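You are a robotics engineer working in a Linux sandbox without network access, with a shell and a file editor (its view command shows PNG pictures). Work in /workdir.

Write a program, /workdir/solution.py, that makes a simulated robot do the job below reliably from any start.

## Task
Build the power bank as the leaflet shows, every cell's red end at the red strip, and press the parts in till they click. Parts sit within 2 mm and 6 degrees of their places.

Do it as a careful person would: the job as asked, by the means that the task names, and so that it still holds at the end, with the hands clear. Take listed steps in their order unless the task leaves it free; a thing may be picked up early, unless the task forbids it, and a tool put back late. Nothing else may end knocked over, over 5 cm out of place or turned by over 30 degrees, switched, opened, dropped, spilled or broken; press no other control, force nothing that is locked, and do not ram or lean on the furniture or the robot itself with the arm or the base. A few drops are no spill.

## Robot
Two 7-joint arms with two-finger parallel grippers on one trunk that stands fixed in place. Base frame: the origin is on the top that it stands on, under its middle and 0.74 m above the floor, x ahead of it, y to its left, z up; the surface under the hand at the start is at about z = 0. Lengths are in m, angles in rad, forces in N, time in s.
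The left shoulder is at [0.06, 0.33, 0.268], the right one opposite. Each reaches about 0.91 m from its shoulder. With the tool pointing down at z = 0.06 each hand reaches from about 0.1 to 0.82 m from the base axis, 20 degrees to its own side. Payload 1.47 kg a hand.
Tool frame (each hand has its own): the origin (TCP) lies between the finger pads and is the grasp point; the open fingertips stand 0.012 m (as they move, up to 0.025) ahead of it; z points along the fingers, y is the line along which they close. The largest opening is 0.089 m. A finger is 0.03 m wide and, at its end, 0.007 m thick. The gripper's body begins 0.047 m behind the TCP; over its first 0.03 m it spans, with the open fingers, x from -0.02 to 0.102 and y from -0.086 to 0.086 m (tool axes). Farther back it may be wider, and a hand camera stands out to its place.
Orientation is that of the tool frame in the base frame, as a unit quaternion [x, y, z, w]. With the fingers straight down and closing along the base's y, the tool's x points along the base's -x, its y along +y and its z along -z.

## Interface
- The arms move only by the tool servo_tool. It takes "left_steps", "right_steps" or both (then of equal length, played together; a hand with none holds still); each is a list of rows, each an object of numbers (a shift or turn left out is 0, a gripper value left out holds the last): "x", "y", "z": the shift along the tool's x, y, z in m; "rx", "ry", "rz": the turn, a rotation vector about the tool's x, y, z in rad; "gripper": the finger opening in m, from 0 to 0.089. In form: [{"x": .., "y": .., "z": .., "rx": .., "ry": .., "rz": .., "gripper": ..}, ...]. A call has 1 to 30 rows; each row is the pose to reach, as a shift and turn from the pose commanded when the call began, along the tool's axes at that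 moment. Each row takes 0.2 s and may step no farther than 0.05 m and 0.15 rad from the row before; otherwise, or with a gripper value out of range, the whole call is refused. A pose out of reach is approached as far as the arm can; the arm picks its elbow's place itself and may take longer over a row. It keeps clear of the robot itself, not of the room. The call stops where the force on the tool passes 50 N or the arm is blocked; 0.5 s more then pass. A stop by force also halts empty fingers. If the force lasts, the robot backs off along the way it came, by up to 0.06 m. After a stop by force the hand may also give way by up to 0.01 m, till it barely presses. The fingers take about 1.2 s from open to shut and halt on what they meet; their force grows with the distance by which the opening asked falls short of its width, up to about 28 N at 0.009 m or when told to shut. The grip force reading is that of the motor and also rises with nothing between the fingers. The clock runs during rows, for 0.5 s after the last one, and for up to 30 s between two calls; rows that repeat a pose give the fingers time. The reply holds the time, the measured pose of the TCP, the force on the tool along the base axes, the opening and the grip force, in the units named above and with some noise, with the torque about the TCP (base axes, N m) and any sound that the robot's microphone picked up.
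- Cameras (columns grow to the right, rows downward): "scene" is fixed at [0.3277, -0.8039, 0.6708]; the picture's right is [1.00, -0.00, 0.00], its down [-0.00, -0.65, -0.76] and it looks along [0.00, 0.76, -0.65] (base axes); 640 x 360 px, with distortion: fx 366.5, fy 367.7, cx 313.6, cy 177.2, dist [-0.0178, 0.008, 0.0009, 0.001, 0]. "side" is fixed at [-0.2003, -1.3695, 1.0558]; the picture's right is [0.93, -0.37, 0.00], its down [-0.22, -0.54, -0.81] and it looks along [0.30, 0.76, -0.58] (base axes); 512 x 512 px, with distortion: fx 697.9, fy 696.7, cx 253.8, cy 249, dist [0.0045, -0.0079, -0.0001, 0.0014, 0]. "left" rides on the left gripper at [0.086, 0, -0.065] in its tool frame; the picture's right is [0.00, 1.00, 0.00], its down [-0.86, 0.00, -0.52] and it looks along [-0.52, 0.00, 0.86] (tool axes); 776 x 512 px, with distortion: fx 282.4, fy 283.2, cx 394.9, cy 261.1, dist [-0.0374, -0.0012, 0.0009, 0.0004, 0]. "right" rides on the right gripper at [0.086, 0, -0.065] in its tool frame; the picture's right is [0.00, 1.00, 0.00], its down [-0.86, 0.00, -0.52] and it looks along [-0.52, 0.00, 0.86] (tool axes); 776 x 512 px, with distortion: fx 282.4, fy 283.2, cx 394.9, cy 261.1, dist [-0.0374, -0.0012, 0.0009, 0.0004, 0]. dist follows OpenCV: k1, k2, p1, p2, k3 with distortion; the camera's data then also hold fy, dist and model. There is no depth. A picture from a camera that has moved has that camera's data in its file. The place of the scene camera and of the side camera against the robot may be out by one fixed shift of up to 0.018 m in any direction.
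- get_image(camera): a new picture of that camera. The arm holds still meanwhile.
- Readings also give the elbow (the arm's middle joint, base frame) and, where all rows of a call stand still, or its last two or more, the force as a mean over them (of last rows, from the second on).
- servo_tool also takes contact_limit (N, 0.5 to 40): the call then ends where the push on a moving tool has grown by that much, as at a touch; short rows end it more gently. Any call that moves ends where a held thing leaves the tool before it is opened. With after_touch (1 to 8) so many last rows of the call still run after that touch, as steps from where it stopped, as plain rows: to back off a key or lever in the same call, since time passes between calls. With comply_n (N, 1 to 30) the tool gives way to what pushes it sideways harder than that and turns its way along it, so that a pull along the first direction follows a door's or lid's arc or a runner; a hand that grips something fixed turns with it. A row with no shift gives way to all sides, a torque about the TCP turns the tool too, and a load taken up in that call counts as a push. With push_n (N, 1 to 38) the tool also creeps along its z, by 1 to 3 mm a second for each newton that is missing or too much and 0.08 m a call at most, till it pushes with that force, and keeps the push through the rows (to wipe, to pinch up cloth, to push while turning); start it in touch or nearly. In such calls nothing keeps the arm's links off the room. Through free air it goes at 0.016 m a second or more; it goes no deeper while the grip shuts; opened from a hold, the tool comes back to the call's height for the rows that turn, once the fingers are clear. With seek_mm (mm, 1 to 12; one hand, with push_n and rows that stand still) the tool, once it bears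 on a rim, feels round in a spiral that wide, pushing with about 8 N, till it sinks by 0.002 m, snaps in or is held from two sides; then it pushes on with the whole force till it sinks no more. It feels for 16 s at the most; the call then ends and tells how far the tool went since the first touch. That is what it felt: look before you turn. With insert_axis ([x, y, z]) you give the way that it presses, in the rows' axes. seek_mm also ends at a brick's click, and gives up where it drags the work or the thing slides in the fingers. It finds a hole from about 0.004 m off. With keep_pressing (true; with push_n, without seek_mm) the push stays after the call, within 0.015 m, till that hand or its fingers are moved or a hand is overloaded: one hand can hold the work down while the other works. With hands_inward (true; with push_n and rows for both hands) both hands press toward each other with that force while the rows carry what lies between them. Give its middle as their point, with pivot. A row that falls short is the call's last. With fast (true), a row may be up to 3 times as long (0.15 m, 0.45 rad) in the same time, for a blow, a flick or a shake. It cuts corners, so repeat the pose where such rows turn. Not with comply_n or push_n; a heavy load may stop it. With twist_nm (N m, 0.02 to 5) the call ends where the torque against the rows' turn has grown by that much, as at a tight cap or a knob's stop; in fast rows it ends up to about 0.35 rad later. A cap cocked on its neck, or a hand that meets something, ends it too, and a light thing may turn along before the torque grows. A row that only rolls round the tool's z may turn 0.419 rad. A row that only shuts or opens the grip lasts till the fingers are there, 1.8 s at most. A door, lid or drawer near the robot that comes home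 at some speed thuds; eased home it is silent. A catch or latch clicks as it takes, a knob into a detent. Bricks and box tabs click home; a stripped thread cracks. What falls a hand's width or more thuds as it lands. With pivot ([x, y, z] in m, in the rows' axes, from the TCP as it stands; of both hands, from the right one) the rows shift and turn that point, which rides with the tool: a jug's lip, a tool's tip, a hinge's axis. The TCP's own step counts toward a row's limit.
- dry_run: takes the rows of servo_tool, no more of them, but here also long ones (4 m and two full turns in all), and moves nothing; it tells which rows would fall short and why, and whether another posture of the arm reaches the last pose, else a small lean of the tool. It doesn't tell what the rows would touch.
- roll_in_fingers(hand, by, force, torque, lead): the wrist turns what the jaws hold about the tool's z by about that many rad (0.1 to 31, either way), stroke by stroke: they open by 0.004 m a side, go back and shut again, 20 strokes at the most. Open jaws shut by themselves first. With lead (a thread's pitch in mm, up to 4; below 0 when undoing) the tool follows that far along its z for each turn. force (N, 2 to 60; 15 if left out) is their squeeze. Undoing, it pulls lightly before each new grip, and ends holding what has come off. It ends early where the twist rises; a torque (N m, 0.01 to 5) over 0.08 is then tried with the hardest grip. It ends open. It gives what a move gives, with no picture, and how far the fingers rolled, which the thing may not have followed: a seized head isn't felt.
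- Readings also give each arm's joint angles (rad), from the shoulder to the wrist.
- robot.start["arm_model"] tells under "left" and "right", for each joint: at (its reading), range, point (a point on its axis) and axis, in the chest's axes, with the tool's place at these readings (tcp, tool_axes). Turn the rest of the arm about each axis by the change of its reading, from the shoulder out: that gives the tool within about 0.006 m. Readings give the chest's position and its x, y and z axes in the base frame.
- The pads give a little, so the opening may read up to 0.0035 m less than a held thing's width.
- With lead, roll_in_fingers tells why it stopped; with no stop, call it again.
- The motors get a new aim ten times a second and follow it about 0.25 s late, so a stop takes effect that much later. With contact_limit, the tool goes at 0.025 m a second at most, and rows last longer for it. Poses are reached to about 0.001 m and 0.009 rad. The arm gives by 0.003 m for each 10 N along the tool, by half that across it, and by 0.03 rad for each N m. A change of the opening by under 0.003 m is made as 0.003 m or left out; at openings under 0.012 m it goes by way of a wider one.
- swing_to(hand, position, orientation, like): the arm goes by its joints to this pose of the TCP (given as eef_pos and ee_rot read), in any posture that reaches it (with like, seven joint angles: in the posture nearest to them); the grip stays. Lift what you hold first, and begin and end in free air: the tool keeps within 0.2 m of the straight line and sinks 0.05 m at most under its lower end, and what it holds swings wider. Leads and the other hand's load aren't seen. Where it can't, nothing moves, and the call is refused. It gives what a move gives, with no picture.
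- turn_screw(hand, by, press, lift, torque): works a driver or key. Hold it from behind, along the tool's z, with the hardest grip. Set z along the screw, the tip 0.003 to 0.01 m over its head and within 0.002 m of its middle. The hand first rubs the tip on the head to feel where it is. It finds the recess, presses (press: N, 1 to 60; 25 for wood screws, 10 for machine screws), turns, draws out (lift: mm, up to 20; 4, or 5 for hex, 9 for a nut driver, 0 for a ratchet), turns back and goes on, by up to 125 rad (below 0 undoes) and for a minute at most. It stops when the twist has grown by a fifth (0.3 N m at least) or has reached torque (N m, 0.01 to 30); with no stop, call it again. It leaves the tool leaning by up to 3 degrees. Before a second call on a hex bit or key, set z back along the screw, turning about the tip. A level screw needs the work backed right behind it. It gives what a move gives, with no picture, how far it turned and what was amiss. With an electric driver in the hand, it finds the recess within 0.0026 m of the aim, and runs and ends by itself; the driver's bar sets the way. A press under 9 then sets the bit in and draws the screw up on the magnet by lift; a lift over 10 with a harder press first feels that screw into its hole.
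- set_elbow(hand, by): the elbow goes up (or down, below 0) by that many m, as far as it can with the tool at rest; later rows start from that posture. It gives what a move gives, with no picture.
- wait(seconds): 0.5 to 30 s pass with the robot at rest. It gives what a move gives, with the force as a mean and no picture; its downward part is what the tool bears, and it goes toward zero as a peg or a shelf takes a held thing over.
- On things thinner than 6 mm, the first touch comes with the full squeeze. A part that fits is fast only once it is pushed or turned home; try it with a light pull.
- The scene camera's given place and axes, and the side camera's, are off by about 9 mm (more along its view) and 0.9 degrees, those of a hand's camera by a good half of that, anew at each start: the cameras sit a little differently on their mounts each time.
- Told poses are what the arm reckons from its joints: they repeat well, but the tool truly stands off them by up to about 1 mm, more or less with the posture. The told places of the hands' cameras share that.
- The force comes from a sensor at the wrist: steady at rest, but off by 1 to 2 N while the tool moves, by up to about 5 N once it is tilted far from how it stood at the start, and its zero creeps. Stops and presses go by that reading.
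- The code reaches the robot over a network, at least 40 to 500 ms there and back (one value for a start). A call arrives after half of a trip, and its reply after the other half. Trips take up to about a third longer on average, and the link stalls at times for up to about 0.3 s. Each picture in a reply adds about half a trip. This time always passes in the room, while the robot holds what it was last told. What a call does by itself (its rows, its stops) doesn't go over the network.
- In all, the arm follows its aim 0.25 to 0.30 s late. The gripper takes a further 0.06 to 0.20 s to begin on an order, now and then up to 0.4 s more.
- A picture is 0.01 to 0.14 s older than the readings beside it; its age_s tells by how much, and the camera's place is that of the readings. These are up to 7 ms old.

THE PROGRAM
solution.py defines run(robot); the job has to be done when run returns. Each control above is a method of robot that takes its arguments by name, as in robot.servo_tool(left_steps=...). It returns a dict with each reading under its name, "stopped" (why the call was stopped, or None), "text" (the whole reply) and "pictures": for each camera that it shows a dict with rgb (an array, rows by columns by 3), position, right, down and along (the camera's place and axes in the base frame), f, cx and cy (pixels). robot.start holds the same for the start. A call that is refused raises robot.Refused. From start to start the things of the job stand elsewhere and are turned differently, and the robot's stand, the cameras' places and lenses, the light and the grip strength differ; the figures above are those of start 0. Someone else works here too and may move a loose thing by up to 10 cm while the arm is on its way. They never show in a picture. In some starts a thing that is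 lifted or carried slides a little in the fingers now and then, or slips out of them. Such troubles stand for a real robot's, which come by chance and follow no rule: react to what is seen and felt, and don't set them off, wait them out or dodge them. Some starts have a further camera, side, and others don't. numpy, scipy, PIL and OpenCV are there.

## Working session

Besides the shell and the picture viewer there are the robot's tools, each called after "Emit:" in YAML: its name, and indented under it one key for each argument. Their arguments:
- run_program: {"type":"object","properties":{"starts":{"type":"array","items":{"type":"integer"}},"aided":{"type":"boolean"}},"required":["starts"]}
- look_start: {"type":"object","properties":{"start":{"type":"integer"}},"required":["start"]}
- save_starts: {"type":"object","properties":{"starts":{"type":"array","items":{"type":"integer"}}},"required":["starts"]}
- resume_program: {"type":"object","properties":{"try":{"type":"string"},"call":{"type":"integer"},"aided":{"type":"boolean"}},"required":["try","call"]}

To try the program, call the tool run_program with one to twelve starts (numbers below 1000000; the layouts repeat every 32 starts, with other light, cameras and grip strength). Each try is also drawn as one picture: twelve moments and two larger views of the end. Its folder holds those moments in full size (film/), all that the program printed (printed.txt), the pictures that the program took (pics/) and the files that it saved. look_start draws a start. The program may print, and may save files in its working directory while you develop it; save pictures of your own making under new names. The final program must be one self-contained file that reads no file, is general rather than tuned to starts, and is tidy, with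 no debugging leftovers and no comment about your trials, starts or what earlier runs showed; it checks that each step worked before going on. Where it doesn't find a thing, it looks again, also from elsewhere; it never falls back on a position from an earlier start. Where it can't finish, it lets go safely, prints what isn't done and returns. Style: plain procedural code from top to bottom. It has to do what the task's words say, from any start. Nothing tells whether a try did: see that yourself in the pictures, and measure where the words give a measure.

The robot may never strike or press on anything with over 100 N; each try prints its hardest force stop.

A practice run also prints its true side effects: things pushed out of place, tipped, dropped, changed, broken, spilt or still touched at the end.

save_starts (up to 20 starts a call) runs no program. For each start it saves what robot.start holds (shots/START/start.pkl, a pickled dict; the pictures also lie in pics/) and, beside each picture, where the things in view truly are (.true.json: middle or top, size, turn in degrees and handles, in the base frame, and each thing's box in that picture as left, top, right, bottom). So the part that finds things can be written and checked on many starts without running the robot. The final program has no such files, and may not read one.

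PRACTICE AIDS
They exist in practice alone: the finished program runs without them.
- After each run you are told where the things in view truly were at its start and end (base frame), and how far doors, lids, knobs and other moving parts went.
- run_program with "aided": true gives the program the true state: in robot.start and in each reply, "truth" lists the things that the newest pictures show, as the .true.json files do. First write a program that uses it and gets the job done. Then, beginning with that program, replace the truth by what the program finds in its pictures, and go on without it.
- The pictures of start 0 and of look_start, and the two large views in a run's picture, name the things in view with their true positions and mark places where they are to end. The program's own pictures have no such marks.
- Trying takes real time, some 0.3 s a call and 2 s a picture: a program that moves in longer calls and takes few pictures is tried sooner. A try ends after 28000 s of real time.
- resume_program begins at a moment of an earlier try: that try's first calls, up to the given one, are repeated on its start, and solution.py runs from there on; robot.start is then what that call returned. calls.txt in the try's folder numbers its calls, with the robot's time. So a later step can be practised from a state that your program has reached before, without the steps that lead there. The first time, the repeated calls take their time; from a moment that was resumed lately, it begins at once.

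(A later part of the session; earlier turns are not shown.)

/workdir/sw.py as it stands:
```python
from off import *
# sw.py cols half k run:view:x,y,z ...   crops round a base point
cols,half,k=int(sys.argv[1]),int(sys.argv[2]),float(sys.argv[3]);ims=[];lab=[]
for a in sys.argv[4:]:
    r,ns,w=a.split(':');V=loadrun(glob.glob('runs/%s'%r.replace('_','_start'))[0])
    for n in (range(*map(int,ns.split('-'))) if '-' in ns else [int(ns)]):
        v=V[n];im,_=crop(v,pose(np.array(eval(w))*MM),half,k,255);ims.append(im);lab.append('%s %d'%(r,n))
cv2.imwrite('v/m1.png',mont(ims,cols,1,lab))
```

Emit:
run_program:
  starts: [84,85,86,87,88,83,80,68,71,78]
  aided: true

```text
start 84: the program ran to its end; ended at 626 s after 391 calls; force stops 0; side effects: none; picture: runs/039_start84/film.png
truly, at the start (base frame, m): red contact strip middle [0.461, 0.095, 0.013], turned -85.0 degrees; white contact strip middle [0.421, 0.091, 0.013], turned -85.0 degrees; orange port plate middle [0.284, -0.656, 0.014], turned -92.0 degrees; white torch lens middle [0.281, -0.55, 0.014], turned -92.0 degrees; purple key panel middle [0.279, -0.602, 0.014], turned -92.0 degrees; green round cell middle [0.293, 0.2, 0.014], turned -85.0 degrees; green round cell middle [0.296, 0.166, 0.014], turned 95.0 degrees; green round cell middle [0.142, 0.051, 0.009], turned 166.0 degrees; green round cell middle [0.19, 0.062, 0.009], turned -176.0 degrees; green round cell middle [0.305, 0.064, 0.014], turned 95.0 degrees; green round cell middle [0.066, -0.112, 0.009], turned -108.0 degrees; green round cell middle [0.165, -0.2, 0.009], turned 153.0 degrees; green round cell middle [0.09, -0.176, 0.009], turned -75.0 degrees; blue socket board middle [0.285, -0.445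, 0.02], turned -92.0 degrees; charge display middle [0.283, -0.5, 0.014], turned -92.0 degrees; yellow cell bar middle [0.344, -0.548, 0.016], turned -92.0 degrees
truly, at the end (base frame, m): red contact strip middle [0.355, -0.202, 0.024], turned -90.0 degrees; white contact strip middle [0.285, -0.202, 0.024], turned -90.0 degrees; orange port plate middle [0.321, -0.326, 0.025], turned -90.0 degrees; white torch lens middle [0.282, -0.307, 0.025], turned 96.0 degrees; purple key panel middle [0.358, -0.306, 0.025], turned -90.0 degrees; green round cell middle [0.293, 0.2, 0.014], turned -85.0 degrees; green round cell middle [0.296, 0.166, 0.014], turned 95.0 degrees; green round cell middle [0.142, 0.051, 0.009], turned 166.0 degrees; green round cell middle [0.19, 0.062, 0.009], turned -176.0 degrees; green round cell middle [0.305, 0.064, 0.014], turned 95.0 degrees; green round cell middle [0.066, -0.112, 0.009], turned -108.0 degrees; green round cell middle [0.165, -0.2, 0.009], turned 153.0 degrees; green round cell middle [0.09, -0.176, 0.009], turned -75.0 degrees; blue socket board middle [0.285, -0.445, 0.02], turned -92.0 degrees; charge display middle [0.283, -0.5, 0.014], turned -92.0 degrees; yellow cell bar middle [0.344, -0.548, 0.015], turned -92.0 degrees

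start 85: the program ran to its end; ended at 1847 s after 1052 calls; force stops 0; side effects: none; picture: runs/039_start85/film.png
truly, at the start (base frame, m): red contact strip middle [0.443, 0.08, 0.013], turned -90.0 degrees; white contact strip middle [0.403, 0.08, 0.013], turned -90.0 degrees; orange port plate middle [0.233, -0.643, 0.014], turned -100.0 degrees; white torch lens middle [0.244, -0.538, 0.014], turned -100.0 degrees; purple key panel middle [0.235, -0.59, 0.014], turned -100.0 degrees; green round cell middle [0.099, 0.171, 0.009], turned 151.0 degrees; green round cell middle [0.18, 0.264, 0.009], turned -2.0 degrees; green round cell middle [0.285, 0.131, 0.014], turned -90.0 degrees; green round cell middle [0.356, 0.128, 0.013], turned -169.0 degrees; green round cell middle [0.285, 0.063, 0.014], turned 90.0 degrees; green round cell middle [0.285, 0.029, 0.014], turned -90.0 degrees; green round cell middle [0.147, 0.016, 0.009], turned -168.0 degrees; green round cell middle [0.285, -0.039, 0.014], turned -90.0 degrees; blue socket board middle [0.261, -0.435, 0.02], turned -100.0 degrees; charge display middle [0.252, -0.489, 0.014], turned -100.0 degrees; yellow cell bar middle [0.306, -0.544, 0.016], turned -100.0 degrees
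truly, at the end (base frame, m): red contact strip middle [0.355, -0.202, 0.024], turned -90.0 degrees; white contact strip middle [0.285, -0.202, 0.024], turned -90.0 degrees; orange port plate middle [0.233, -0.643, 0.014], turned -100.0 degrees; white torch lens middle [0.244, -0.538, 0.014], turned -100.0 degrees; purple key panel middle [0.235, -0.59, 0.014], turned -100.0 degrees; green round cell middle [0.32, -0.256, 0.024], turned -90.0 degrees; green round cell middle [0.32, -0.277, 0.024], turned -90.0 degrees; green round cell middle [0.32, -0.213, 0.024], turned -90.0 degrees; green round cell middle [0.32, -0.234, 0.024], turned -91.0 degrees; green round cell middle [0.32, -0.17, 0.024], turned -90.0 degrees; green round cell middle [0.32, -0.149, 0.024], turned -90.0 degrees; green round cell middle [0.32, -0.191, 0.024], turned -90.0 degrees; green round cell middle [0.32, -0.127, 0.024], turned -90.0 degrees; blue socket board middle [0.261, -0.435, 0.02], turned -100.0 degrees; charge display middle [0.252, -0.489, 0.014], turned -100.0 degrees; yellow cell bar middle [0.32, -0.201, 0.035], turned -90.0 degrees

start 86: the program ran to its end; ended at 1054 s after 580 calls; force stops 0; side effects: none; picture: runs/039_start86/film.png
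truly, at the start (base frame, m): red contact strip middle [0.448, 0.118, 0.013], turned -89.0 degrees; white contact strip middle [0.408, 0.117, 0.013], turned -89.0 degrees; orange port plate middle [0.153, -0.631, 0.014], turned -102.0 degrees; white torch lens middle [0.168, -0.527, 0.014], turned -102.0 degrees; purple key panel middle [0.157, -0.578, 0.014], turned -102.0 degrees; green round cell middle [0.319, 0.263, 0.012], turned 6.0 degrees; green round cell middle [0.177, 0.147, 0.009], turned 30.0 degrees; green round cell middle [0.289, 0.165, 0.014], turned -89.0 degrees; green round cell middle [0.132, 0.073, 0.009], turned -60.0 degrees; green round cell middle [0.291, 0.097, 0.014], turned 91.0 degrees; green round cell middle [0.291, 0.063, 0.014], turned -89.0 degrees; green round cell middle [0.176, -0.111, 0.009], turned 79.0 degrees; green round cell middle [0.3, -0.073, 0.009], turned 82.0 degrees; blue socket board middle [0.189, -0.424, 0.02], turned -102.0 degrees; charge display middle [0.178, -0.478, 0.014], turned -102.0 degrees; yellow cell bar middle [0.23, -0.535, 0.016], turned -102.0 degrees
truly, at the end (base frame, m): red contact strip middle [0.355, -0.202, 0.024], turned -90.0 degrees; white contact strip middle [0.285, -0.202, 0.024], turned -90.0 degrees; orange port plate middle [0.153, -0.631, 0.014], turned -102.0 degrees; white torch lens middle [0.168, -0.527, 0.014], turned -102.0 degrees; purple key panel middle [0.157, -0.578, 0.014], turned -102.0 degrees; green round cell middle [0.32, -0.277, 0.024], turned -90.0 degrees; green round cell middle [0.32, -0.149, 0.024], turned 90.0 degrees; green round cell middle [0.32, -0.256, 0.024], turned -90.0 degrees; green round cell middle [0.32, -0.17, 0.024], turned -90.0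 degrees; green round cell middle [0.32, -0.213, 0.024], turned -90.0 degrees; green round cell middle [0.32, -0.191, 0.024], turned -90.0 degrees; green round cell middle [0.32, -0.127, 0.024], turned -90.0 degrees; green round cell middle [0.32, -0.234, 0.024], turned -90.0 degrees; blue socket board middle [0.189, -0.424, 0.02], turned -102.0 degrees; charge display middle [0.178, -0.478, 0.014], turned -102.0 degrees; yellow cell bar middle [0.32, -0.201, 0.035], turned -90.0 degrees

start 87: the program ran to its end; ended at 1940 s after 822 calls; force stops 0; side effects: none; picture: runs/039_start87/film.png
truly, at the start (base frame, m): red contact strip middle [0.422, 0.038, 0.013], turned -90.0 degrees; white contact strip middle [0.382, 0.038, 0.013], turned -90.0 degrees; orange port plate middle [0.167, -0.751, 0.014], turned -60.0 degrees; white torch lens middle [0.108, -0.663, 0.014], turned -60.0 degrees; purple key panel middle [0.134, -0.708, 0.014], turned -60.0 degrees; green round cell middle [0.273, 0.232, 0.009], turned 0.0 degrees; green round cell middle [0.264, 0.123, 0.014], turned 90.0 degrees; green round cell middle [0.119, 0.113, 0.009], turned 29.0 degrees; green round cell middle [0.11, 0.051, 0.009], turned -177.0 degrees; green round cell middle [0.312, 0.025, 0.013], turned 99.0 degrees; green round cell middle [0.264, -0.013, 0.014], turned -90.0 degrees; green round cell middle [0.256, -0.067, 0.015], turned 69.0 degrees; green round cell middle [0.046, -0.186, 0.009], turned -41.0 degrees; blue socket board middle [0.055, -0.573, 0.02], turned -60.0 degrees; charge display middle [0.083, -0.62, 0.014], turned -60.0 degrees; yellow cell bar middle [0.16, -0.627, 0.016], turned -60.0 degrees
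truly, at the end (base frame, m): red contact strip middle [0.305, -0.252, 0.024], turned -90.0 degrees; white contact strip middle [0.235, -0.252, 0.024], turned -90.0 degrees; orange port plate middle [0.27, -0.375, 0.025], turned -90.0 degrees; white torch lens middle [0.262, -0.351, 0.017], turned -80.0 degrees; purple key panel middle [0.308, -0.356, 0.025], turned -90.0 degrees; green round cell middle [0.273, 0.232, 0.009], turned 0.0 degrees; green round cell middle [0.264, 0.123, 0.014], turned 90.0 degrees; green round cell middle [0.119, 0.113, 0.009], turned 29.0 degrees; green round cell middle [0.11, 0.051, 0.009], turned -177.0 degrees; green round cell middle [0.312, 0.025, 0.013], turned 99.0 degrees; green round cell middle [0.264, -0.013, 0.014], turned -90.0 degrees; green round cell middle [0.256, -0.067, 0.015], turned 70.0 degrees; green round cell middle [0.046, -0.186, 0.009], turned -41.0 degrees; blue socket board middle [0.055, -0.573, 0.02], turned -60.0 degrees; charge display middle [0.083, -0.62, 0.014], turned -60.0 degrees; yellow cell bar middle [0.16, -0.627, 0.016], turned -60.0 degrees
Not done lens

start 88: the program ran to its end; ended at 2004 s after 886 calls; force stops 0; side effects: none; picture: runs/039_start88/film.png
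truly, at the start (base frame, m): red contact strip middle [0.493, 0.593, 0.013], turned -97.0 degrees; white contact strip middle [0.454, 0.597, 0.013], turned -97.0 degrees; orange port plate middle [0.148, -0.124, 0.014], turned -106.0 degrees; white torch lens middle [0.17, -0.022, 0.014], turned -106.0 degrees; purple key panel middle [0.156, -0.071, 0.014], turned -106.0 degrees; green round cell middle [0.35, 0.729, 0.014], turned -97.0 degrees; green round cell middle [0.255, 0.728, 0.011], turned 60.0 degrees; green round cell middle [0.331, 0.68, 0.014], turned -106.0 degrees; green round cell middle [0.348, 0.592, 0.013], turned 84.0 degrees; green round cell middle [0.199, 0.593, 0.009], turned -12.0 degrees; green round cell middle [0.331, 0.56, 0.014], turned -97.0 degrees; green round cell middle [0.117, 0.443, 0.009], turned 75.0 degrees; green round cell middle [0.202, 0.328, 0.009], turned -102.0 degrees; blue socket board middle [0.199, 0.079, 0.02], turned -106.0 degrees; charge display middle [0.184, 0.027, 0.014], turned -106.0 degrees; yellow cell bar middle [0.232, -0.034, 0.016], turned -106.0 degrees
truly, at the end (base frame, m): red contact strip middle [0.355, 0.298, 0.024], turned -90.0 degrees; white contact strip middle [0.285, 0.298, 0.024], turned -90.0 degrees; orange port plate middle [0.33, 0.137, 0.009], turned -90.0 degrees; white torch lens middle [0.17, -0.022, 0.014], turned -106.0 degrees; purple key panel middle [0.156, -0.071, 0.014], turned -106.0 degrees; green round cell middle [0.35, 0.729, 0.014], turned -97.0 degrees; green round cell middle [0.231, 0.691, 0.009], turned 59.0 degrees; green round cell middle [0.331, 0.68, 0.014], turned -106.0 degrees; green round cell middle [0.348, 0.592, 0.013], turned 83.0 degrees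; green round cell middle [0.199, 0.593, 0.009], turned -12.0 degrees; green round cell middle [0.331, 0.56, 0.014], turned -97.0 degrees; green round cell middle [0.117, 0.443, 0.009], turned 75.0 degrees; green round cell middle [0.202, 0.328, 0.009], turned -102.0 degrees; blue socket board middle [0.199, 0.079, 0.02], turned -106.0 degrees; charge display middle [0.184, 0.027, 0.014], turned -106.0 degrees; yellow cell bar middle [0.232, -0.034, 0.016], turned -106.0 degrees
CAP

start 83: the program ran to its end; ended at 1005 s after 495 calls; force stops 0; side effects: none; picture: runs/039_start83/film.png
truly, at the start (base frame, m): red contact strip middle [0.451, 0.29, 0.013], turned -90.0 degrees; white contact strip middle [0.411, 0.29, 0.013], turned -90.0 degrees; orange port plate middle [0.194, -0.432, 0.014], turned -115.0 degrees; white torch lens middle [0.232, -0.334, 0.014], turned -115.0 degrees; purple key panel middle [0.21, -0.381, 0.014], turned -115.0 degrees; green round cell middle [0.174, 0.413, 0.009], turned 35.0 degrees; green round cell middle [0.292, 0.375, 0.014], turned 90.0 degrees; green round cell middle [0.292, 0.341, 0.014], turned -90.0 degrees; green round cell middle [0.336, 0.298, 0.013], turned 107.0 degrees; green round cell middle [0.165, 0.347, 0.009], turned 139.0 degrees; green round cell middle [0.098, 0.135, 0.009], turned 32.0 degrees; green round cell middle [0.347, 0.184, 0.013], turned -54.0 degrees; green round cell middle [0.2, 0.098, 0.009], turned -119.0 degrees; blue socket board middle [0.277, -0.239, 0.02], turned -115.0 degrees; charge display middle [0.253, -0.289, 0.014], turned -115.0 degrees; yellow cell bar middle [0.291, -0.356, 0.016], turned -115.0 degrees
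truly, at the end (base frame, m): red contact strip middle [0.355, -0.002, 0.024], turned -90.0 degrees; white contact strip middle [0.285, -0.002, 0.024], turned -90.0 degrees; orange port plate middle [0.32, -0.125, 0.025], turned -90.0 degrees; white torch lens middle [0.282, -0.106, 0.025], turned -90.0 degrees; purple key panel middle [0.358, -0.107, 0.025], turned 90.0 degrees; green round cell middle [0.174, 0.413, 0.009], turned 35.0 degrees; green round cell middle [0.292, 0.375, 0.014], turned 90.0 degrees; green round cell middle [0.292, 0.341, 0.014], turned -90.0 degrees; green round cell middle [0.336, 0.298, 0.013], turned 107.0 degrees; green round cell middle [0.165, 0.347, 0.009], turned 139.0 degrees; green round cell middle [0.098, 0.135, 0.009], turned 32.0 degrees; green round cell middle [0.347, 0.184, 0.013], turned -54.0 degrees; green round cell middle [0.2, 0.098, 0.009], turned -119.0 degrees; blue socket board middle [0.277, -0.239, 0.02], turned -115.0 degrees; charge display middle [0.253, -0.289, 0.014], turned -115.0 degrees; yellow cell bar middle [0.291, -0.357, 0.016], turned -115.0 degrees

start 80: the program ran to its end; ended at 2013 s after 935 calls; force stops 0; side effects: none; picture: runs/039_start80/film.png
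truly, at the start (base frame, m): red contact strip middle [0.485, 0.237, 0.013], turned -83.0 degrees; white contact strip middle [0.445, 0.232, 0.013], turned -83.0 degrees; orange port plate middle [0.212, -0.51, 0.014], turned -95.0 degrees; white torch lens middle [0.214, -0.405, 0.014], turned -95.0 degrees; purple key panel middle [0.21, -0.457, 0.014], turned -95.0 degrees; green round cell middle [0.331, 0.425, 0.009], turned -125.0 degrees; green round cell middle [0.317, 0.302, 0.014], turned 97.0 degrees; green round cell middle [0.078, 0.162, 0.009], turned 161.0 degrees; green round cell middle [0.312, 0.254, 0.016], turned 123.0 degrees; green round cell middle [0.33, 0.2, 0.014], turned 97.0 degrees; green round cell middle [0.176, 0.109, 0.009], turned -109.0 degrees; green round cell middle [0.244, -0.01, 0.009], turned 176.0 degrees; green round cell middle [0.185, -0.003, 0.009], turned -135.0 degrees; blue socket board middle [0.223, -0.3, 0.02], turned -95.0 degrees; charge display middle [0.219, -0.355, 0.014], turned -95.0 degrees; yellow cell bar middle [0.277, -0.405, 0.016], turned -95.0 degrees
truly, at the end (base frame, m): red contact strip middle [0.355, -0.102, 0.024], turned -90.0 degrees; white contact strip middle [0.225, -0.128, 0.002], turned -110.0 degrees; orange port plate middle [0.212, -0.51, 0.014], turned -95.0 degrees; white torch lens middle [0.214, -0.405, 0.014], turned -95.0 degrees; purple key panel middle [0.21, -0.457, 0.014], turned -95.0 degrees; green round cell middle [0.331, 0.425, 0.009], turned -125.0 degrees; green round cell middle [0.317, 0.302, 0.014], turned 97.0 degrees; green round cell middle [0.078, 0.162, 0.009], turned 161.0 degrees; green round cell middle [0.312, 0.254, 0.016], turned 123.0 degrees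; green round cell middle [0.33, 0.2, 0.014], turned 97.0 degrees; green round cell middle [0.176, 0.109, 0.009], turned -109.0 degrees; green round cell middle [0.223, -0.008, 0.009], turned -4.0 degrees; green round cell middle [0.175, -0.013, 0.009], turned 45.0 degrees; blue socket board middle [0.223, -0.3, 0.02], turned -95.0 degrees; charge display middle [0.219, -0.355, 0.014], turned -95.0 degrees; yellow cell bar middle [0.277, -0.405, 0.016], turned -95.0 degrees
CAP

start 68: the program ran to its end; ended at 1140 s after 711 calls; force stops 0; side effects: none; picture: runs/039_start68/film.png
truly, at the start (base frame, m): red contact strip middle [0.448, 0.31, 0.013], turned -88.0 degrees; white contact strip middle [0.408, 0.309, 0.013], turned -88.0 degrees; orange port plate middle [0.288, -0.475, 0.014], turned -70.0 degrees; white torch lens middle [0.245, -0.378, 0.014], turned -70.0 degrees; purple key panel middle [0.263, -0.427, 0.014], turned -70.0 degrees; green round cell middle [0.237, 0.458, 0.009], turned -76.0 degrees; green round cell middle [0.287, 0.39, 0.014], turned 92.0 degrees; green round cell middle [0.199, 0.349, 0.011], turned 86.0 degrees; green round cell middle [0.344, 0.308, 0.013], turned 6.0 degrees; green round cell middle [0.117, 0.191, 0.009], turned 18.0 degrees; green round cell middle [0.281, 0.258, 0.016], turned 41.0 degrees; green round cell middle [0.186, 0.172, 0.009], turned -64.0 degrees; green round cell middle [0.146, 0.002, 0.009], turned -106.0 degrees; blue socket board middle [0.209, -0.28, 0.02], turned -70.0 degrees; charge display middle [0.228, -0.331, 0.014], turned -70.0 degrees; yellow cell bar middle [0.303, -0.352, 0.016], turned -70.0 degrees
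truly, at the end (base frame, m): red contact strip middle [0.355, -0.002, 0.024], turned -90.0 degrees; white contact strip middle [0.285, -0.002, 0.024], turned -90.0 degrees; orange port plate middle [0.288, -0.475, 0.014], turned -70.0 degrees; white torch lens middle [0.245, -0.378, 0.014], turned -70.0 degrees; purple key panel middle [0.263, -0.427, 0.014], turned -70.0 degrees; green round cell middle [0.32, -0.034, 0.024], turned 90.0 degrees; green round cell middle [0.32, 0.073, 0.024], turned -90.0 degrees; green round cell middle [0.32, -0.077, 0.024], turned -90.0 degrees; green round cell middle [0.32, 0.03, 0.024], turned -90.0 degrees; green round cell middle [0.32, -0.056, 0.024], turned -90.0 degrees; green round cell middle [0.32, 0.009, 0.024], turned -90.0 degrees; green round cell middle [0.32, -0.013, 0.024], turned -90.0 degrees; green round cell middle [0.32, 0.051, 0.024], turned -90.0 degrees; blue socket board middle [0.209, -0.28, 0.02], turned -70.0 degrees; charge display middle [0.228, -0.331, 0.014], turned -70.0 degrees; yellow cell bar middle [0.32, -0.001, 0.035], turned -90.0 degrees

start 71: the program ran to its end; ended at 2006 s after 1145 calls; force stops 0; side effects: none; picture: runs/039_start71/film.png
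truly, at the start (base frame, m): red contact strip middle [0.476, 0.271, 0.013], turned -90.0 degrees; white contact strip middle [0.436, 0.271, 0.013], turned -90.0 degrees; orange port plate middle [0.281, -0.428, 0.014], turned -98.0 degrees; white torch lens middle [0.288, -0.323, 0.014], turned -98.0 degrees; purple key panel middle [0.281, -0.374, 0.014], turned -98.0 degrees; green round cell middle [0.212, 0.328, 0.009], turned 63.0 degrees; green round cell middle [0.222, 0.299, 0.011], turned -98.0 degrees; green round cell middle [0.334, 0.295, 0.016], turned -109.0 degrees; green round cell middle [0.397, 0.253, 0.013], turned -172.0 degrees; green round cell middle [0.318, 0.253, 0.014], turned 90.0 degrees; green round cell middle [0.292, 0.173, 0.015], turned -116.0 degrees; green round cell middle [0.203, 0.197, 0.009], turned 123.0 degrees; green round cell middle [0.228, 0.065, 0.009], turned -59.0 degrees; blue socket board middle [0.303, -0.219, 0.02], turned -98.0 degrees; charge display middle [0.295, -0.273, 0.014], turned -98.0 degrees; yellow cell bar middle [0.352, -0.327, 0.016], turned -98.0 degrees
truly, at the end (base frame, m): red contact strip middle [0.355, -0.001, 0.024], turned -90.0 degrees; white contact strip middle [0.285, -0.001, 0.024], turned -90.0 degrees; orange port plate middle [0.281, -0.428, 0.014], turned -98.0 degrees; white torch lens middle [0.288, -0.323, 0.014], turned -98.0 degrees; purple key panel middle [0.279, -0.374, 0.014], turned -98.0 degrees; green round cell middle [0.32, -0.055, 0.024], turned 90.0 degrees; green round cell middle [0.32, -0.034, 0.024], turned -91.0 degrees; green round cell middle [0.32, 0.052, 0.024], turned -90.0 degrees; green round cell middle [0.32, 0.03, 0.024], turned -90.0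 degrees; green round cell middle [0.32, 0.009, 0.024], turned -90.0 degrees; green round cell middle [0.32, 0.073, 0.024], turned -90.0 degrees; green round cell middle [0.32, -0.012, 0.024], turned -90.0 degrees; green round cell middle [0.32, -0.077, 0.024], turned -90.0 degrees; blue socket board middle [0.303, -0.219, 0.02], turned -98.0 degrees; charge display middle [0.295, -0.273, 0.014], turned -98.0 degrees; yellow cell bar middle [0.32, -0.001, 0.035], turned 90.0 degrees
CAP

start 78: the program ran to its end; ended at 1888 s after 1029 calls; force stops 0; side effects: none; picture: runs/039_start78/film.png
truly, at the start (base frame, m): red contact strip middle [0.462, 0.089, 0.013], turned -94.0 degrees; white contact strip middle [0.422, 0.092, 0.013], turned -94.0 degrees; orange port plate middle [0.26, -0.686, 0.014], turned -81.0 degrees; white torch lens middle [0.236, -0.584, 0.014], turned -81.0 degrees; purple key panel middle [0.244, -0.635, 0.014], turned -81.0 degrees; green round cell middle [0.36, 0.2, 0.013], turned 37.0 degrees; green round cell middle [0.149, 0.174, 0.009], turned 4.0 degrees; green round cell middle [0.308, 0.151, 0.014], turned -94.0 degrees; green round cell middle [0.305, 0.117, 0.014], turned -94.0 degrees; green round cell middle [0.119, 0.043, 0.009], turned -79.0 degrees; green round cell middle [0.301, 0.049, 0.014], turned -94.0 degrees; green round cell middle [0.298, -0.049, 0.011], turned 106.0 degrees; green round cell middle [0.056, -0.134, 0.009], turned -93.0 degrees; blue socket board middle [0.218, -0.48, 0.02], turned -81.0 degrees; charge display middle [0.227, -0.534, 0.014], turned -81.0 degrees; yellow cell bar middle [0.297, -0.569, 0.016], turned -81.0 degrees
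truly, at the end (base frame, m): red contact strip middle [0.355, -0.202, 0.024], turned -90.0 degrees; white contact strip middle [0.285, -0.202, 0.024], turned -90.0 degrees; orange port plate middle [0.26, -0.686, 0.014], turned -81.0 degrees; white torch lens middle [0.236, -0.584, 0.014], turned -81.0 degrees; purple key panel middle [0.244, -0.635, 0.014], turned -81.0 degrees; green round cell middle [0.32, -0.234, 0.024], turned -90.0 degrees; green round cell middle [0.32, -0.256, 0.024], turned -90.0 degrees; green round cell middle [0.32, -0.17, 0.024], turned -90.0 degrees; green round cell middle [0.32, -0.149, 0.024], turned -90.0 degrees; green round cell middle [0.32, -0.192, 0.024], turned -90.0 degrees; green round cell middle [0.32, -0.127, 0.024], turned -90.0 degrees; green round cell middle [0.32, -0.277, 0.024], turned 90.0 degrees; green round cell middle [0.32, -0.213, 0.024], turned -90.0 degrees; blue socket board middle [0.219, -0.48, 0.02], turned -81.0 degrees; charge display middle [0.228, -0.534, 0.014], turned -81.0 degrees; yellow cell bar middle [0.337, -0.562, 0.006], turned -81.0 degrees
Not done bar
```

```bash
cd /workdir; cat > dr.sh <<'E'
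#!/bin/bash
# dr.sh run start name [lines] [skip]
awk -v n="$3" '$0 ~ "^plan "n {p=1} p{print} p&&$0 ~ "RESULT "n{exit}' runs/$1_start$2/notes.txt | grep -v "^  case\|look round LOST\|^  after\|^  still\|^  meeting" | awk '/^plan/{l=$0;next} {if(l){print l;l=""} print}' | sed 's/array//;s/  */ /g;s/plan [a-z ]* call/plan/;s/located [a-z ]* s0/loc s0/;s/(.true., (/true /;s/ lean.*//;s/stopped in row//;s/; the commanded.*//' | cut -c1-125 | tail -n +${5:-1} | head -${4:-40}
E
chmod +x dr.sh; for d in runs/039_*; do echo -n "${d#*start}: "; grep "RESULT\|DROPPED\|drag\|left the tool" $d/notes.txt | grep -v "RESULT cell True" | awk '/DROPPED/{printf "[drop] ";next} /drag/{printf "[drag] ";next} /left the tool/{printf "[slip] ";next} {printf "%s %s %s; ", $2,$(NF-3),$NF}'; echo; done; echo; ./dr.sh 039 80 "white strip" 36
```

```text
68: red True t165; [drop] white True t365; [drop] bar True t1132; 
71: [drop] red True t331; [drop] white True t463; [drop] [drag] 
78: [drop] red True t258; [drop] [slip] white True t486; [drop] [drag] [drag] [drag] [drag] [drag] [drag] [drag] [drag] [drag] [drag] bar False t1873; 
80: [drop] red True t321; [drop] [drag] [drag] 
83: red True t211; [drop] white True t319; [drop] [slip] plate True t627; [drop] lens True t795; [drop] key True t996; 
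84: red True t189; [drop] white True t270; [drop] plate True t373; [drop] lens True t507; [drop] key True t621; 
85: red True t188; [drop] [drag] [drag] white True t957; [drop] [drag] bar True t1835; 
86: [drop] red True t238; white True t280; [drop] bar True t1047; 
87: [drop] red True t257; [drop] white True t383; plate True t452; [drop] [drag] [drag] [drag] [drag] [drag] [drag] [drag] [drag] [drag] [drag] lens False t1871; key True t1934; 
88: [drop] [drag] [drag] red True t613; [drop] [drag] white True t1016; [drop] [drag] [drag] [slip] 

plan 185 t338 left cost 20.7 w4 room 59.2 gap 16 p0 [446. 228.9 21. ] r399 tw-1.2
 close 0.035 [444.9 232.5 20.8] 97 s1.00 true [-0.5 -0.1 0.7] 0 tilt 0;
plan 192 t346 left cost 20.2 w4 room 63.5 gap 16 p0 [444.9 232.5 20.8] r397 tw-1.2
 short [-0. 0.2 0.1] False
DROPPED white strip u 1.6 [ 285.7 -100.6 102.5]
 loc s0.79 [ 225.6 -103.5 3.5] yaw 73 tilt 81 true [ 225., -105., 2.]), -107.0, 90) view 38
plan 220 t397 left cost 13.9 w17 room 10.7 gap 29 p0 FETCH z0.0 [ 233.6 -106. 4.7] r464 tw2.5
 short [ 0.2 -0.1 -0.3] False
 MISSED op 0.0
 loc s0.73 [ 227.7 -104.7 5. ] yaw -107 tilt 90 true [ 227., -106., 2.]), -107.0, 90) view 43
plan 250 t468 right cost 13.0 w17 room 23.1 gap 29 p1 FETCH z0.0 [ 235.9 -107.2 5. ] r222 tw-2.7
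 short [0.2 0.4 0.4] False
 MISSED op 0.0
 loc s0.66 [ 226.5 -107.4 2.2] yaw -107 tilt 77 true [ 227., -106., 2.]), -107.0, 90) view 48
plan 276 t521 right cost 18.2 w17 room 1.9 gap 25 p0 FETCH z0.0 [ 234.4 -109.8 4.1] r318 tw0.3
 drag [ -5.8 -19.1 0. ] touch -3.3
 loc s0.66 [ 219.5 -127.7 2.9] yaw -107 tilt 78 true [ 220., -126., 2.]), -107.0, 90) view 53
plan 305 t574 right cost 13.7 w17 room 2.5 gap 25 p0 FETCH z0.0 [ 227.5 -130.1 4.7] r318 tw0.3
 short [-0.3 0.5 -2.4] True
 MISSED op 0.0
 loc s0.64 [ 249.1 -174.6 4.9] yaw -90 tilt 90 true [ 225., -128., 2.]), -110.0, 90) view 58
plan 332 t635 right cost 14.7 w17 room 3.8 gap 29 p1 FETCH z0.0 [ 257.6 -174.5 4.9] r200 tw-1.9
 short [-0.2 0.5 -1.3] True
 MISSED op 0.0
 loc s0.60 [ 249. -171.5 3.5] yaw -90 tilt 90 true [ 225., -128., 2.]), -110.0, 90) view 63
plan white strip None
 loc s0.63 [ 251.7 -171.5 3. ] yaw -90 tilt 90 true [ 225., -128., 2.]), -110.0, 90) view 75
 loc s0.60 [ 249.7 -171.2 4.1] yaw -90 tilt 90 true [ 225., -128., 2.]), -110.0, 90) view 79
 loc s0.62 [ 250.5 -169.3 8.1] yaw -90 tilt 90 true [ 225., -128., 2.]), -110.0, 90) view 83
 loc s0.61 [ 250.3 -171.2 5.4] yaw -90 tilt 90 true [ 225., -128., 2.]), -110.0, 90) view 87
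plan white strip None
 loc s0.65 [ 258.6 -127.1 23.2] yaw -90 tilt 3 true [ 225., -128., 2.]), -110.0, 90) view 99
 loc s0.58 [ 255.2 -136.2 6.3] yaw -90 tilt 37 true [ 225., -128., 2.]), -110.0, 90) view 103
 loc s0.64 [ 249.2 -167.7 5.2] yaw -90 tilt 90 true [ 225., -128., 2.]), -110.0, 90) view 107
 loc s0.59 [ 249.1 -171. 4.8] yaw -90 tilt 90 true [ 225., -128., 2.]), -110.0, 90) view 111
plan 515 t1062 right cost 24.8 w17 room 2.2 gap 29 p1 FETCH z0.0 [ 257.6 -171. 4.8] r199 tw-1.9
```

```bash
cd /workdir && echo 78; ./dr.sh 039 78 bar 24 5; echo 71;  ./dr.sh 039 71 bar 50 5; echo 85;  ./dr.sh 039 85 bar 46 5
```

```text
78
!! 573 right heard: thud None
DROPPED bar u 0.0 [ 297.5 -569.4 131.2]
 loc s0.84 [ 337.1 -562.6 5.5] yaw -81 tilt 0 true [ 337., -562., 6.]), -81.0, 180) view 87
 close 0 [ 336.7 -562.5 6.1] -81 s0.89 true [-0.4 0.3 1.4] -0 tilt 180;
plan 594 t1040 right cost 44.1 w18 room -8.4 gap 22 p0 [ 336.7 -562.5 6.1] r361 tw2.4
 drag [-21.1 15.1 0. ] touch 5.7
 loc s0.83 [ 337. -562.5 5.3] yaw -81 tilt 0 true [ 337., -562., 6.]), -81.0, 180) view 93
 close 0 [ 336.7 -562.6 6. ] -81 s0.88 true [-0.5 0.4 1.5] -0 tilt 180;
plan 617 t1084 right cost 43.8 w18 room -8.4 gap 22 p0 [ 336.7 -562.6 6. ] r361 tw2.4
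 short [ 0.6 -0.2 16.6] True
 MISSED op 21.6
 loc s0.82 [ 337. -562.5 5.5] yaw -81 tilt 0 true [ 337., -562., 6.]), -81.0, 180) view 98
 close 0 [ 336.7 -562.6 6.1] -81 s0.88 true [-0.5 0.4 1.4] -0 tilt 180;
plan 640 t1128 right cost 51.8 w18 room -8.4 gap 22 p0 [ 336.7 -562.6 6.1] r361 tw2.4
 drag [-21.1 15.1 0. ] touch 5.4
 loc s0.82 [ 337. -562.4 5.8] yaw -81 tilt 0 true [ 337., -562., 6.]), -81.0, 180) view 103
 close 0 [ 336.6 -562.7 6.4] -81 s0.88 true [-0.6 0.5 1.1] -0 tilt 180;
plan 663 t1173 right cost 51.3 w18 room -8.3 gap 22 p0 [ 336.6 -562.7 6.4] r361 tw2.4
 short [ 0.4 0.1 16. ] True
 MISSED op 22.1
 loc s0.83 [ 337.1 -562.4 5. ] yaw -81 tilt 180 true [ 337., -562., 6.]), -81.0, 180) view 108
 close 0 [ 336.8 -562.5 5.8] -81 s0.88 true [-0.5 0.2 1.7] -0 tilt 180;
plan 686 t1216 right cost 53.3 w18 room -8.1 gap 22 p0 FETCH z-1.0 [ 336.8 -562.5 5.8] r314 tw2.3
 drag [-21.1 15.1 0. ] touch 5.7
71
DROPPED bar u -0.3 [ 351.6 -326. 130.7]
 loc s0.96 [ 317.6 -321.1 8.3] yaw -113 tilt 2 true [ 318., -321., 8.]), -113.0, 178) view 89
 close 0 [ 317.5 -321. 8.8] -113 s0.99 true [-0.2 0.4 0.7] -0 tilt 178;
plan 607 t1059 right cost 5.6 w18 room 0.4 gap 22 p0 [ 317.5 -321. 8.8] r258 tw1.1
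 short [ 0.3 -0.2 -1.5] True
 held [-0.4 -1.1 2.8 -0. -1.3 -0. ] s1.00 op 18.0 true [0.2 0.3 2.5] -0 tilt 178
 in above 0.5 [ 0.6 0.8 4.6 -0. ] [ 0.3 0.5 -0.2] call 619
 press bar True proud -0.5
 push 14 0 60.2
 push 22 0 60.0
 push 30 0 59.9
 loc s0.98 [319.7 -1.1 35.2] yaw -90 tilt 0 true [321., -2., 35.]), -90.0, 180) view 97
 close 0 [319.7 -1.1 35.3] -90 s1.00 true [0.9 1.3 1.2] 0 tilt 180;
 press bar True proud -0.1
 push 14 0 60.5
 push 22 0 60.4
 push 30 0 59.9
plan 660 t1146 right cost 14.2 w18 room -0.2 gap 30 p0 FETCH z1.0 [319.7 -1.1 32.3] r385 tw-2.4
 short [-0. -0.9 -0.4] True
 short [ 0.3 -0.3 0.5] False
 MISSED op 0.0
 handover False op 0.0299 0.018 F [-0.3 -0.1 -0.3] [1.1 1.2 1.1] call 685
 set down [424. -53. 26.]
 loc s0.96 [423.6 -8.9 1.4] yaw -90 tilt 180 true [424., -10., 2.]), -90.0, 180) view 103
 close 0 [423.6 -8.8 2.4] -90 s1.00 true [1.2 0.4 1.1] -0 tilt 180;
plan 713 t1261 right cost 0.3 w18 room 23.4 gap 30 p0 [423.6 -8.8 2.4] r485 tw0.8
 short [-0. -0.4 -1.1] True
 held [ 0.2 0.2 -0. -0. 0.4 0. ] s1.00 op 18.0 true [ 1. 0.8 -0.1] 0 tilt 180
 in above 0.2 [-0.2 0.6 1.3 -0.1] [1.5 0.6 0.1] call 725
 press bar True proud -0.1
 push 14 0 60.4
 push 22 0 60.3
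 push 30 0 60.2
 loc s0.98 [319.3 -0.1 35.1] yaw -90 tilt 0 true [320., -1., 35.]), -90.0, 180) view 110
 close 0 [319.3 -0.1 35.4] -90 s1.00 true [0.9 0.7 1.1] 0 tilt 180;
 press bar True proud -0.2
 push 14 0 60.3
 push 22 0 60.2
 push 30 0 60.0
plan 766 t1346 right cost 13.6 w18 room -0.1 gap 30 p0 FETCH z1.0 [319.3 -0.1 32.4] r386 tw-2.4
 short [-0.4 0.1 -0.5] True
 short [ 0.4 -0.2 -0.2] False
 MISSED op 0.0
 handover False op 0.0299 0.018 F [-0.5 -0.1 -0.1] [1. 1.2 0.7] call 787
 set down [423.9 -53.2 26. ]
 loc s0.96 [424. -7.7 1.4] yaw -90 tilt 180 true [425., -8., 2.]), -90.0, 180) view 116
 close 0 [424. -7.6 2.4] 90 s1.00 true [-0.4 -1. 1.1] 0 tilt 180;
plan 820 t1459 right cost 0.3 w18 room 24.0 gap 30 p0 [424. -7.6 2.4] r486 tw0.8
 short [-0.4 0.1 -1.1] False
 held [-0.6 -0.5 -0.5 0. -0.6 -0. ] s1.00 op 18.0 true [ 0.1 0.5 -1.6] 0 tilt 180
85
!! 815 right right hand out of reach, approached as far as the arm can: row 6 (row 6: the arm would meet the robot's body; sh
DROPPED bar u 1.3 [ 320.7 -202.1 130.5]
 loc s0.91 [ 395.1 -204.1 1.1] yaw -93 tilt 0 true [ 395., -203., 2.]), -93.0, 180) view 164
 loc s0.93 [ 395. -204.1 1.2] yaw -93 tilt 0 true [ 395., -203., 2.]), -93.0, 180) view 168
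 close 0 [ 395.2 -204.2 1.9] -93 s1.00 true [-1.1 -0.2 1.6] 0 tilt 180;
plan 847 t1505 right cost 15.2 w18 room 0.9 gap 26 p0 FETCH z-1.0 [ 395.2 -204.2 1.9] r405 tw0.9
 short [-0.8 -0. 3. ] True
 MISSED op 0.0
 loc s0.89 [ 395.1 -204. 1.4] yaw -93 tilt 1 true [ 395., -203., 2.]), -93.0, 180) view 173
 close 0 [ 395. -204.1 1.8] -93 s1.00 true [-1.1 -0.1 1.7] 0 tilt 180;
plan 872 t1548 right cost 15.5 w18 room 0.9 gap 22 p0 FETCH z-1.0 [ 395. -204.1 1.8] r389 tw1.0
 short [-0.4 -0.2 3. ] True
 MISSED op 0.0
 loc s0.84 [ 395.1 -204.1 1.4] yaw -93 tilt 0 true [ 395., -203., 2.]), -93.0, 180) view 178
 close 0 [ 395.1 -204. 1.9] -93 s1.00 true [-1. -0.2 1.6] 0 tilt 180;
plan 897 t1592 right cost 17.0 w18 room -0.2 gap 22 p0 FETCH z-1.0 [ 395.1 -204. 1.9] r378 tw1.0
 drag [12.6 -6.1 0. ] touch 0.9
 loc s0.90 [ 407.6 -209.1 1. ] yaw -93 tilt 0 true [ 408., -208., 2.]), -93.0, 180) view 183
 close 0 [ 407.6 -209.2 1.8] -93 s1.00 true [-1.2 0.3 1.7] 0 tilt 180;
plan 925 t1639 right cost 0.9 w18 room 5.5 gap 30 p0 [ 407.6 -209.2 1.8] r368 tw1.2
 short [ 0.1 -0.2 -1.2] True
 held [-0.3 -0.1 0.5 0. 0.2 -0.2] s1.00 op 17.9 true [-0.9 -0.1 -0.6] 0 tilt 179
 in above 0.4 [-0. 0.1 2. -0. ] [ 0.2 0.5 -0.5] call 937
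 press bar True proud -0.4
 push 14 0 60.3
 push 22 0 60.1
 push 30 0 60.0
 loc s0.98 [ 320.3 -202.9 35. ] yaw -90 tilt 0 true [ 320., -202., 35.]), -90.0, 180) view 190
 close 0 [ 320.2 -203. 35.1] -90 s0.99 true [-0.9 -0.2 1.4] 0 tilt 180;
 press bar True proud -0.3
 push 14 0 60.3
 push 22 0 60.1
 push 30 0 60.0
plan 978 t1713 right cost 14.9 w18 room -0.4 gap 30 p0 FETCH z1.0 [ 320.2 -203. 32.1] r311 tw1.0
 short [-0.2 -0. 0.2] True
 short [ 0.1 -0.5 -0.3] False
 handover True op 0.0179 0.0179 F [-0.7 0.1 -0.2] [ 0.5 0.5 -0.7] call 999
 set down [327.8 272.5 24.5]
 placed [328.2 272.2 4.5]
plan 1016 t1793 left cost 21.8 w18 room 61.3 gap 30 p0 [328.2 272.2 3. ] r274 tw0.1
 close 0.035 [326.2 272.6 2.1] -4 s1.00 true [-0.1 -0.6 1.4] 0 tilt 0;
plan 1023 t1801 left cost 21.4 w18 room 61.3 gap 30 p0 [326.2 272.6 2.1] r272 tw0.1
 short [-0.7 -0.1 -1.1] True
 held [-0.9 0.2 -0.1 -0. -0.6 0.1] s1.00 op 17.9 true [-0.3 0.2 -0.6] -0 tilt 0
 in above 1.2 [0. 0.1 2.3 0.2] [-0.4 1.3 0.4] call 1035
 in above 0.8 [0.2 0.2 1.9 0.1] [-0.4 2.8 1.9] call 1036
```

```bash
cd /workdir && export OMP_NUM_THREADS=1; python3 sw.py 4 110 1.7 039_78:87-91:337,-562,6 039_80:58-62:225,-128,2; ./dr.sh 039 87 lens 22 5;  ./dr.sh 039 88 plate 44 5
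```

```text
!! 239 right right hand out of reach, approached as far as the arm can: row 4 (row 4: the arm would meet the robot's body; sh
DROPPED lens u 1.1 [ 231.7 -355.9 100.7]
 loc s0.93 [ 258.8 -350.2 18. ] yaw -85 tilt 95 true [ 260., -351., 17.]), -85.0, 90) view 48
plan 265 t560 right cost 44.4 w19 room -4.0 gap 23 p1 FETCH z-0.0 [ 249.4 -351.2 17.2] r202 tw1.8
 drag [-61.7 -5.9 0. ] touch 14.3
 loc s0.95 [ 258.5 -350. 17.7] yaw -85 tilt 92 true [ 260., -351., 17.]), -85.0, 90) view 53
plan 293 t631 right cost 44.6 w19 room -4.0 gap 23 p1 FETCH z-0.0 [ 249. -350.9 17.4] r201 tw1.8
 short [ 0.4 -0.7 11.6] True
 MISSED op 23.1
 loc s0.95 [ 258.4 -350.6 17.8] yaw -83 tilt 91 true [ 260., -352., 17.]), -84.0, 90) view 58
plan 321 t701 right cost 51.2 w19 room -3.7 gap 23 p1 FETCH z-0.0 [ 249. -351.8 17.6] r201 tw1.8
 drag [-61.5 -7.7 0. ] touch 15.9
 loc s0.98 [ 258.5 -350.5 17.8] yaw -84 tilt 93 true [ 260., -352., 17.]), -84.0, 90) view 63
plan 349 t773 right cost 52.5 w19 room -4.0 gap 23 p1 FETCH z-0.0 [ 249.1 -351.5 17.4] r201 tw1.8
 short [ 0.4 0.3 16.2] True
 MISSED op 23.4
 loc s0.94 [ 258.7 -350.9 18.6] yaw -83 tilt 90 true [ 260., -352., 17.]), -84.0, 90) view 68
plan 377 t842 right cost 57.3 w19 room -3.3 gap 23 p1 FETCH z-0.0 [ 249.3 -352.1 18.6] r201 tw1.8
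 drag [ 6.6 -55.6 0. ] touch 15.5
 loc s0.95 [ 258.5 -350.7 17.9] yaw -83 tilt 91 true [ 260., -352., 17.]), -84.0, 90) view 73
plan 405 t914 right cost 58.8 w19 room -3.6 gap 23 p1 FETCH z-0.0 [ 249.1 -351.9 17.7] r201 tw1.8
 short [ 0.4 -0.1 16.7] True
DROPPED plate u 1.2 [320.7 175.7 93. ]
 loc s0.88 [317.2 175.9 16.9] yaw 48 tilt 87 true [317., 175., 17.]), -64.0, 90) view 82
plan 513 t1108 left cost 27.4 w19 room -1.3 gap 27 p0 FETCH z-0.0 [325.2 181.1 17.3] r313 tw-0.4
 drag [ 7. -37.3 0. ] touch -1.2
 loc s0.81 [323.8 144.9 11. ] yaw -101 tilt 79 true [324., 144., 11.]), -90.0, 83) view 87
plan 549 t1176 left cost 19.3 w19 room 3.8 gap 31 p0 FETCH z-0.0 [332.5 148.3 12.8] r334 tw-0.5
 short [-0.3 0.3 -1.7] True
 MISSED op 0.0
 loc s0.77 [327.3 144.4 11.1] yaw -98 tilt 79 true [328., 144., 11.]), -90.0, 82) view 92
plan 573 t1228 left cost 19.0 w19 room 3.8 gap 31 p0 FETCH z-0.0 [335.8 148.1 12.9] r338 tw-0.5
 short [ 0. 0.6 -2. ] True
 MISSED op 0.0
 loc s0.73 [328.9 143.8 11.2] yaw -102 tilt 76 true [329., 143., 11.]), -90.0, 81) view 97
plan 597 t1278 left cost 20.6 w58 room 3.4 gap 70 p0 FETCH z-0.0 [337.2 147.9 13.5] r330 tw1.1
 drag [-2.6 -7.6 0. ] touch -8.6
 loc s0.72 [326.7 136.4 9.7] yaw -108 tilt 75 true [327., 136., 9.]), -90.0, 83) view 102
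plan 623 t1338 left cost 18.2 w19 room 2.2 gap 31 p0 FETCH z-0.0 [334.8 140.6 12.2] r329 tw-0.4
 short [ 0.4 0. -1. ] False
 MISSED op 0.0
 loc s0.61 [327.7 137. 2. ] yaw 161 tilt 89 true [330., 137., 9.]), -90.0, 82) view 107
plan plate None
 loc s0.65 [330.3 136.5 9.6] yaw -105 tilt 75 true [330., 137., 9.]), -90.0, 82) view 119
 loc s0.70 [329.9 138. 9.5] yaw -79 tilt 85 true [330., 137., 9.]), -90.0, 82) view 123
 loc s0.67 [329.8 137.6 10. ] yaw -106 tilt 75 true [330., 137., 9.]), -90.0, 82) view 127
plan plate None
 loc s0.65 [330.1 137.5 10.3] yaw -108 tilt 74 true [330., 137., 9.]), -90.0, 82) view 139
 loc s0.66 [329.9 137.5 10.2] yaw -106 tilt 75 true [330., 137., 9.]), -90.0, 82) view 143
plan 768 t1703 left cost 19.9 w58 room 3.2 gap 70 p0 FETCH z-0.0 [337.9 142. 12.7] r334 tw1.2
 short [-0.2 0.4 -0.3] False
!! 774 left  1 (left hand): the held thing left the tool
 MISSED op 0.0
 loc s0.62 [330.7 138. 1.9] yaw -36 tilt 89 true [330., 137., 9.]), -90.0, 82) view 148
plan plate None
 loc s0.61 [326.2 134. 2.2] yaw -129 tilt 90 true [330., 137., 9.]), -90.0, 82) view 160
 loc s0.66 [330.1 137.1 9.3] yaw 94 tilt 83 true [330., 137., 9.]), -90.0, 82) view 164
 loc s0.62 [329.9 136.8 10.4] yaw 76 tilt 75 true [330., 137., 9.]), -90.0, 82) view 168
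plan plate None
CAP
```

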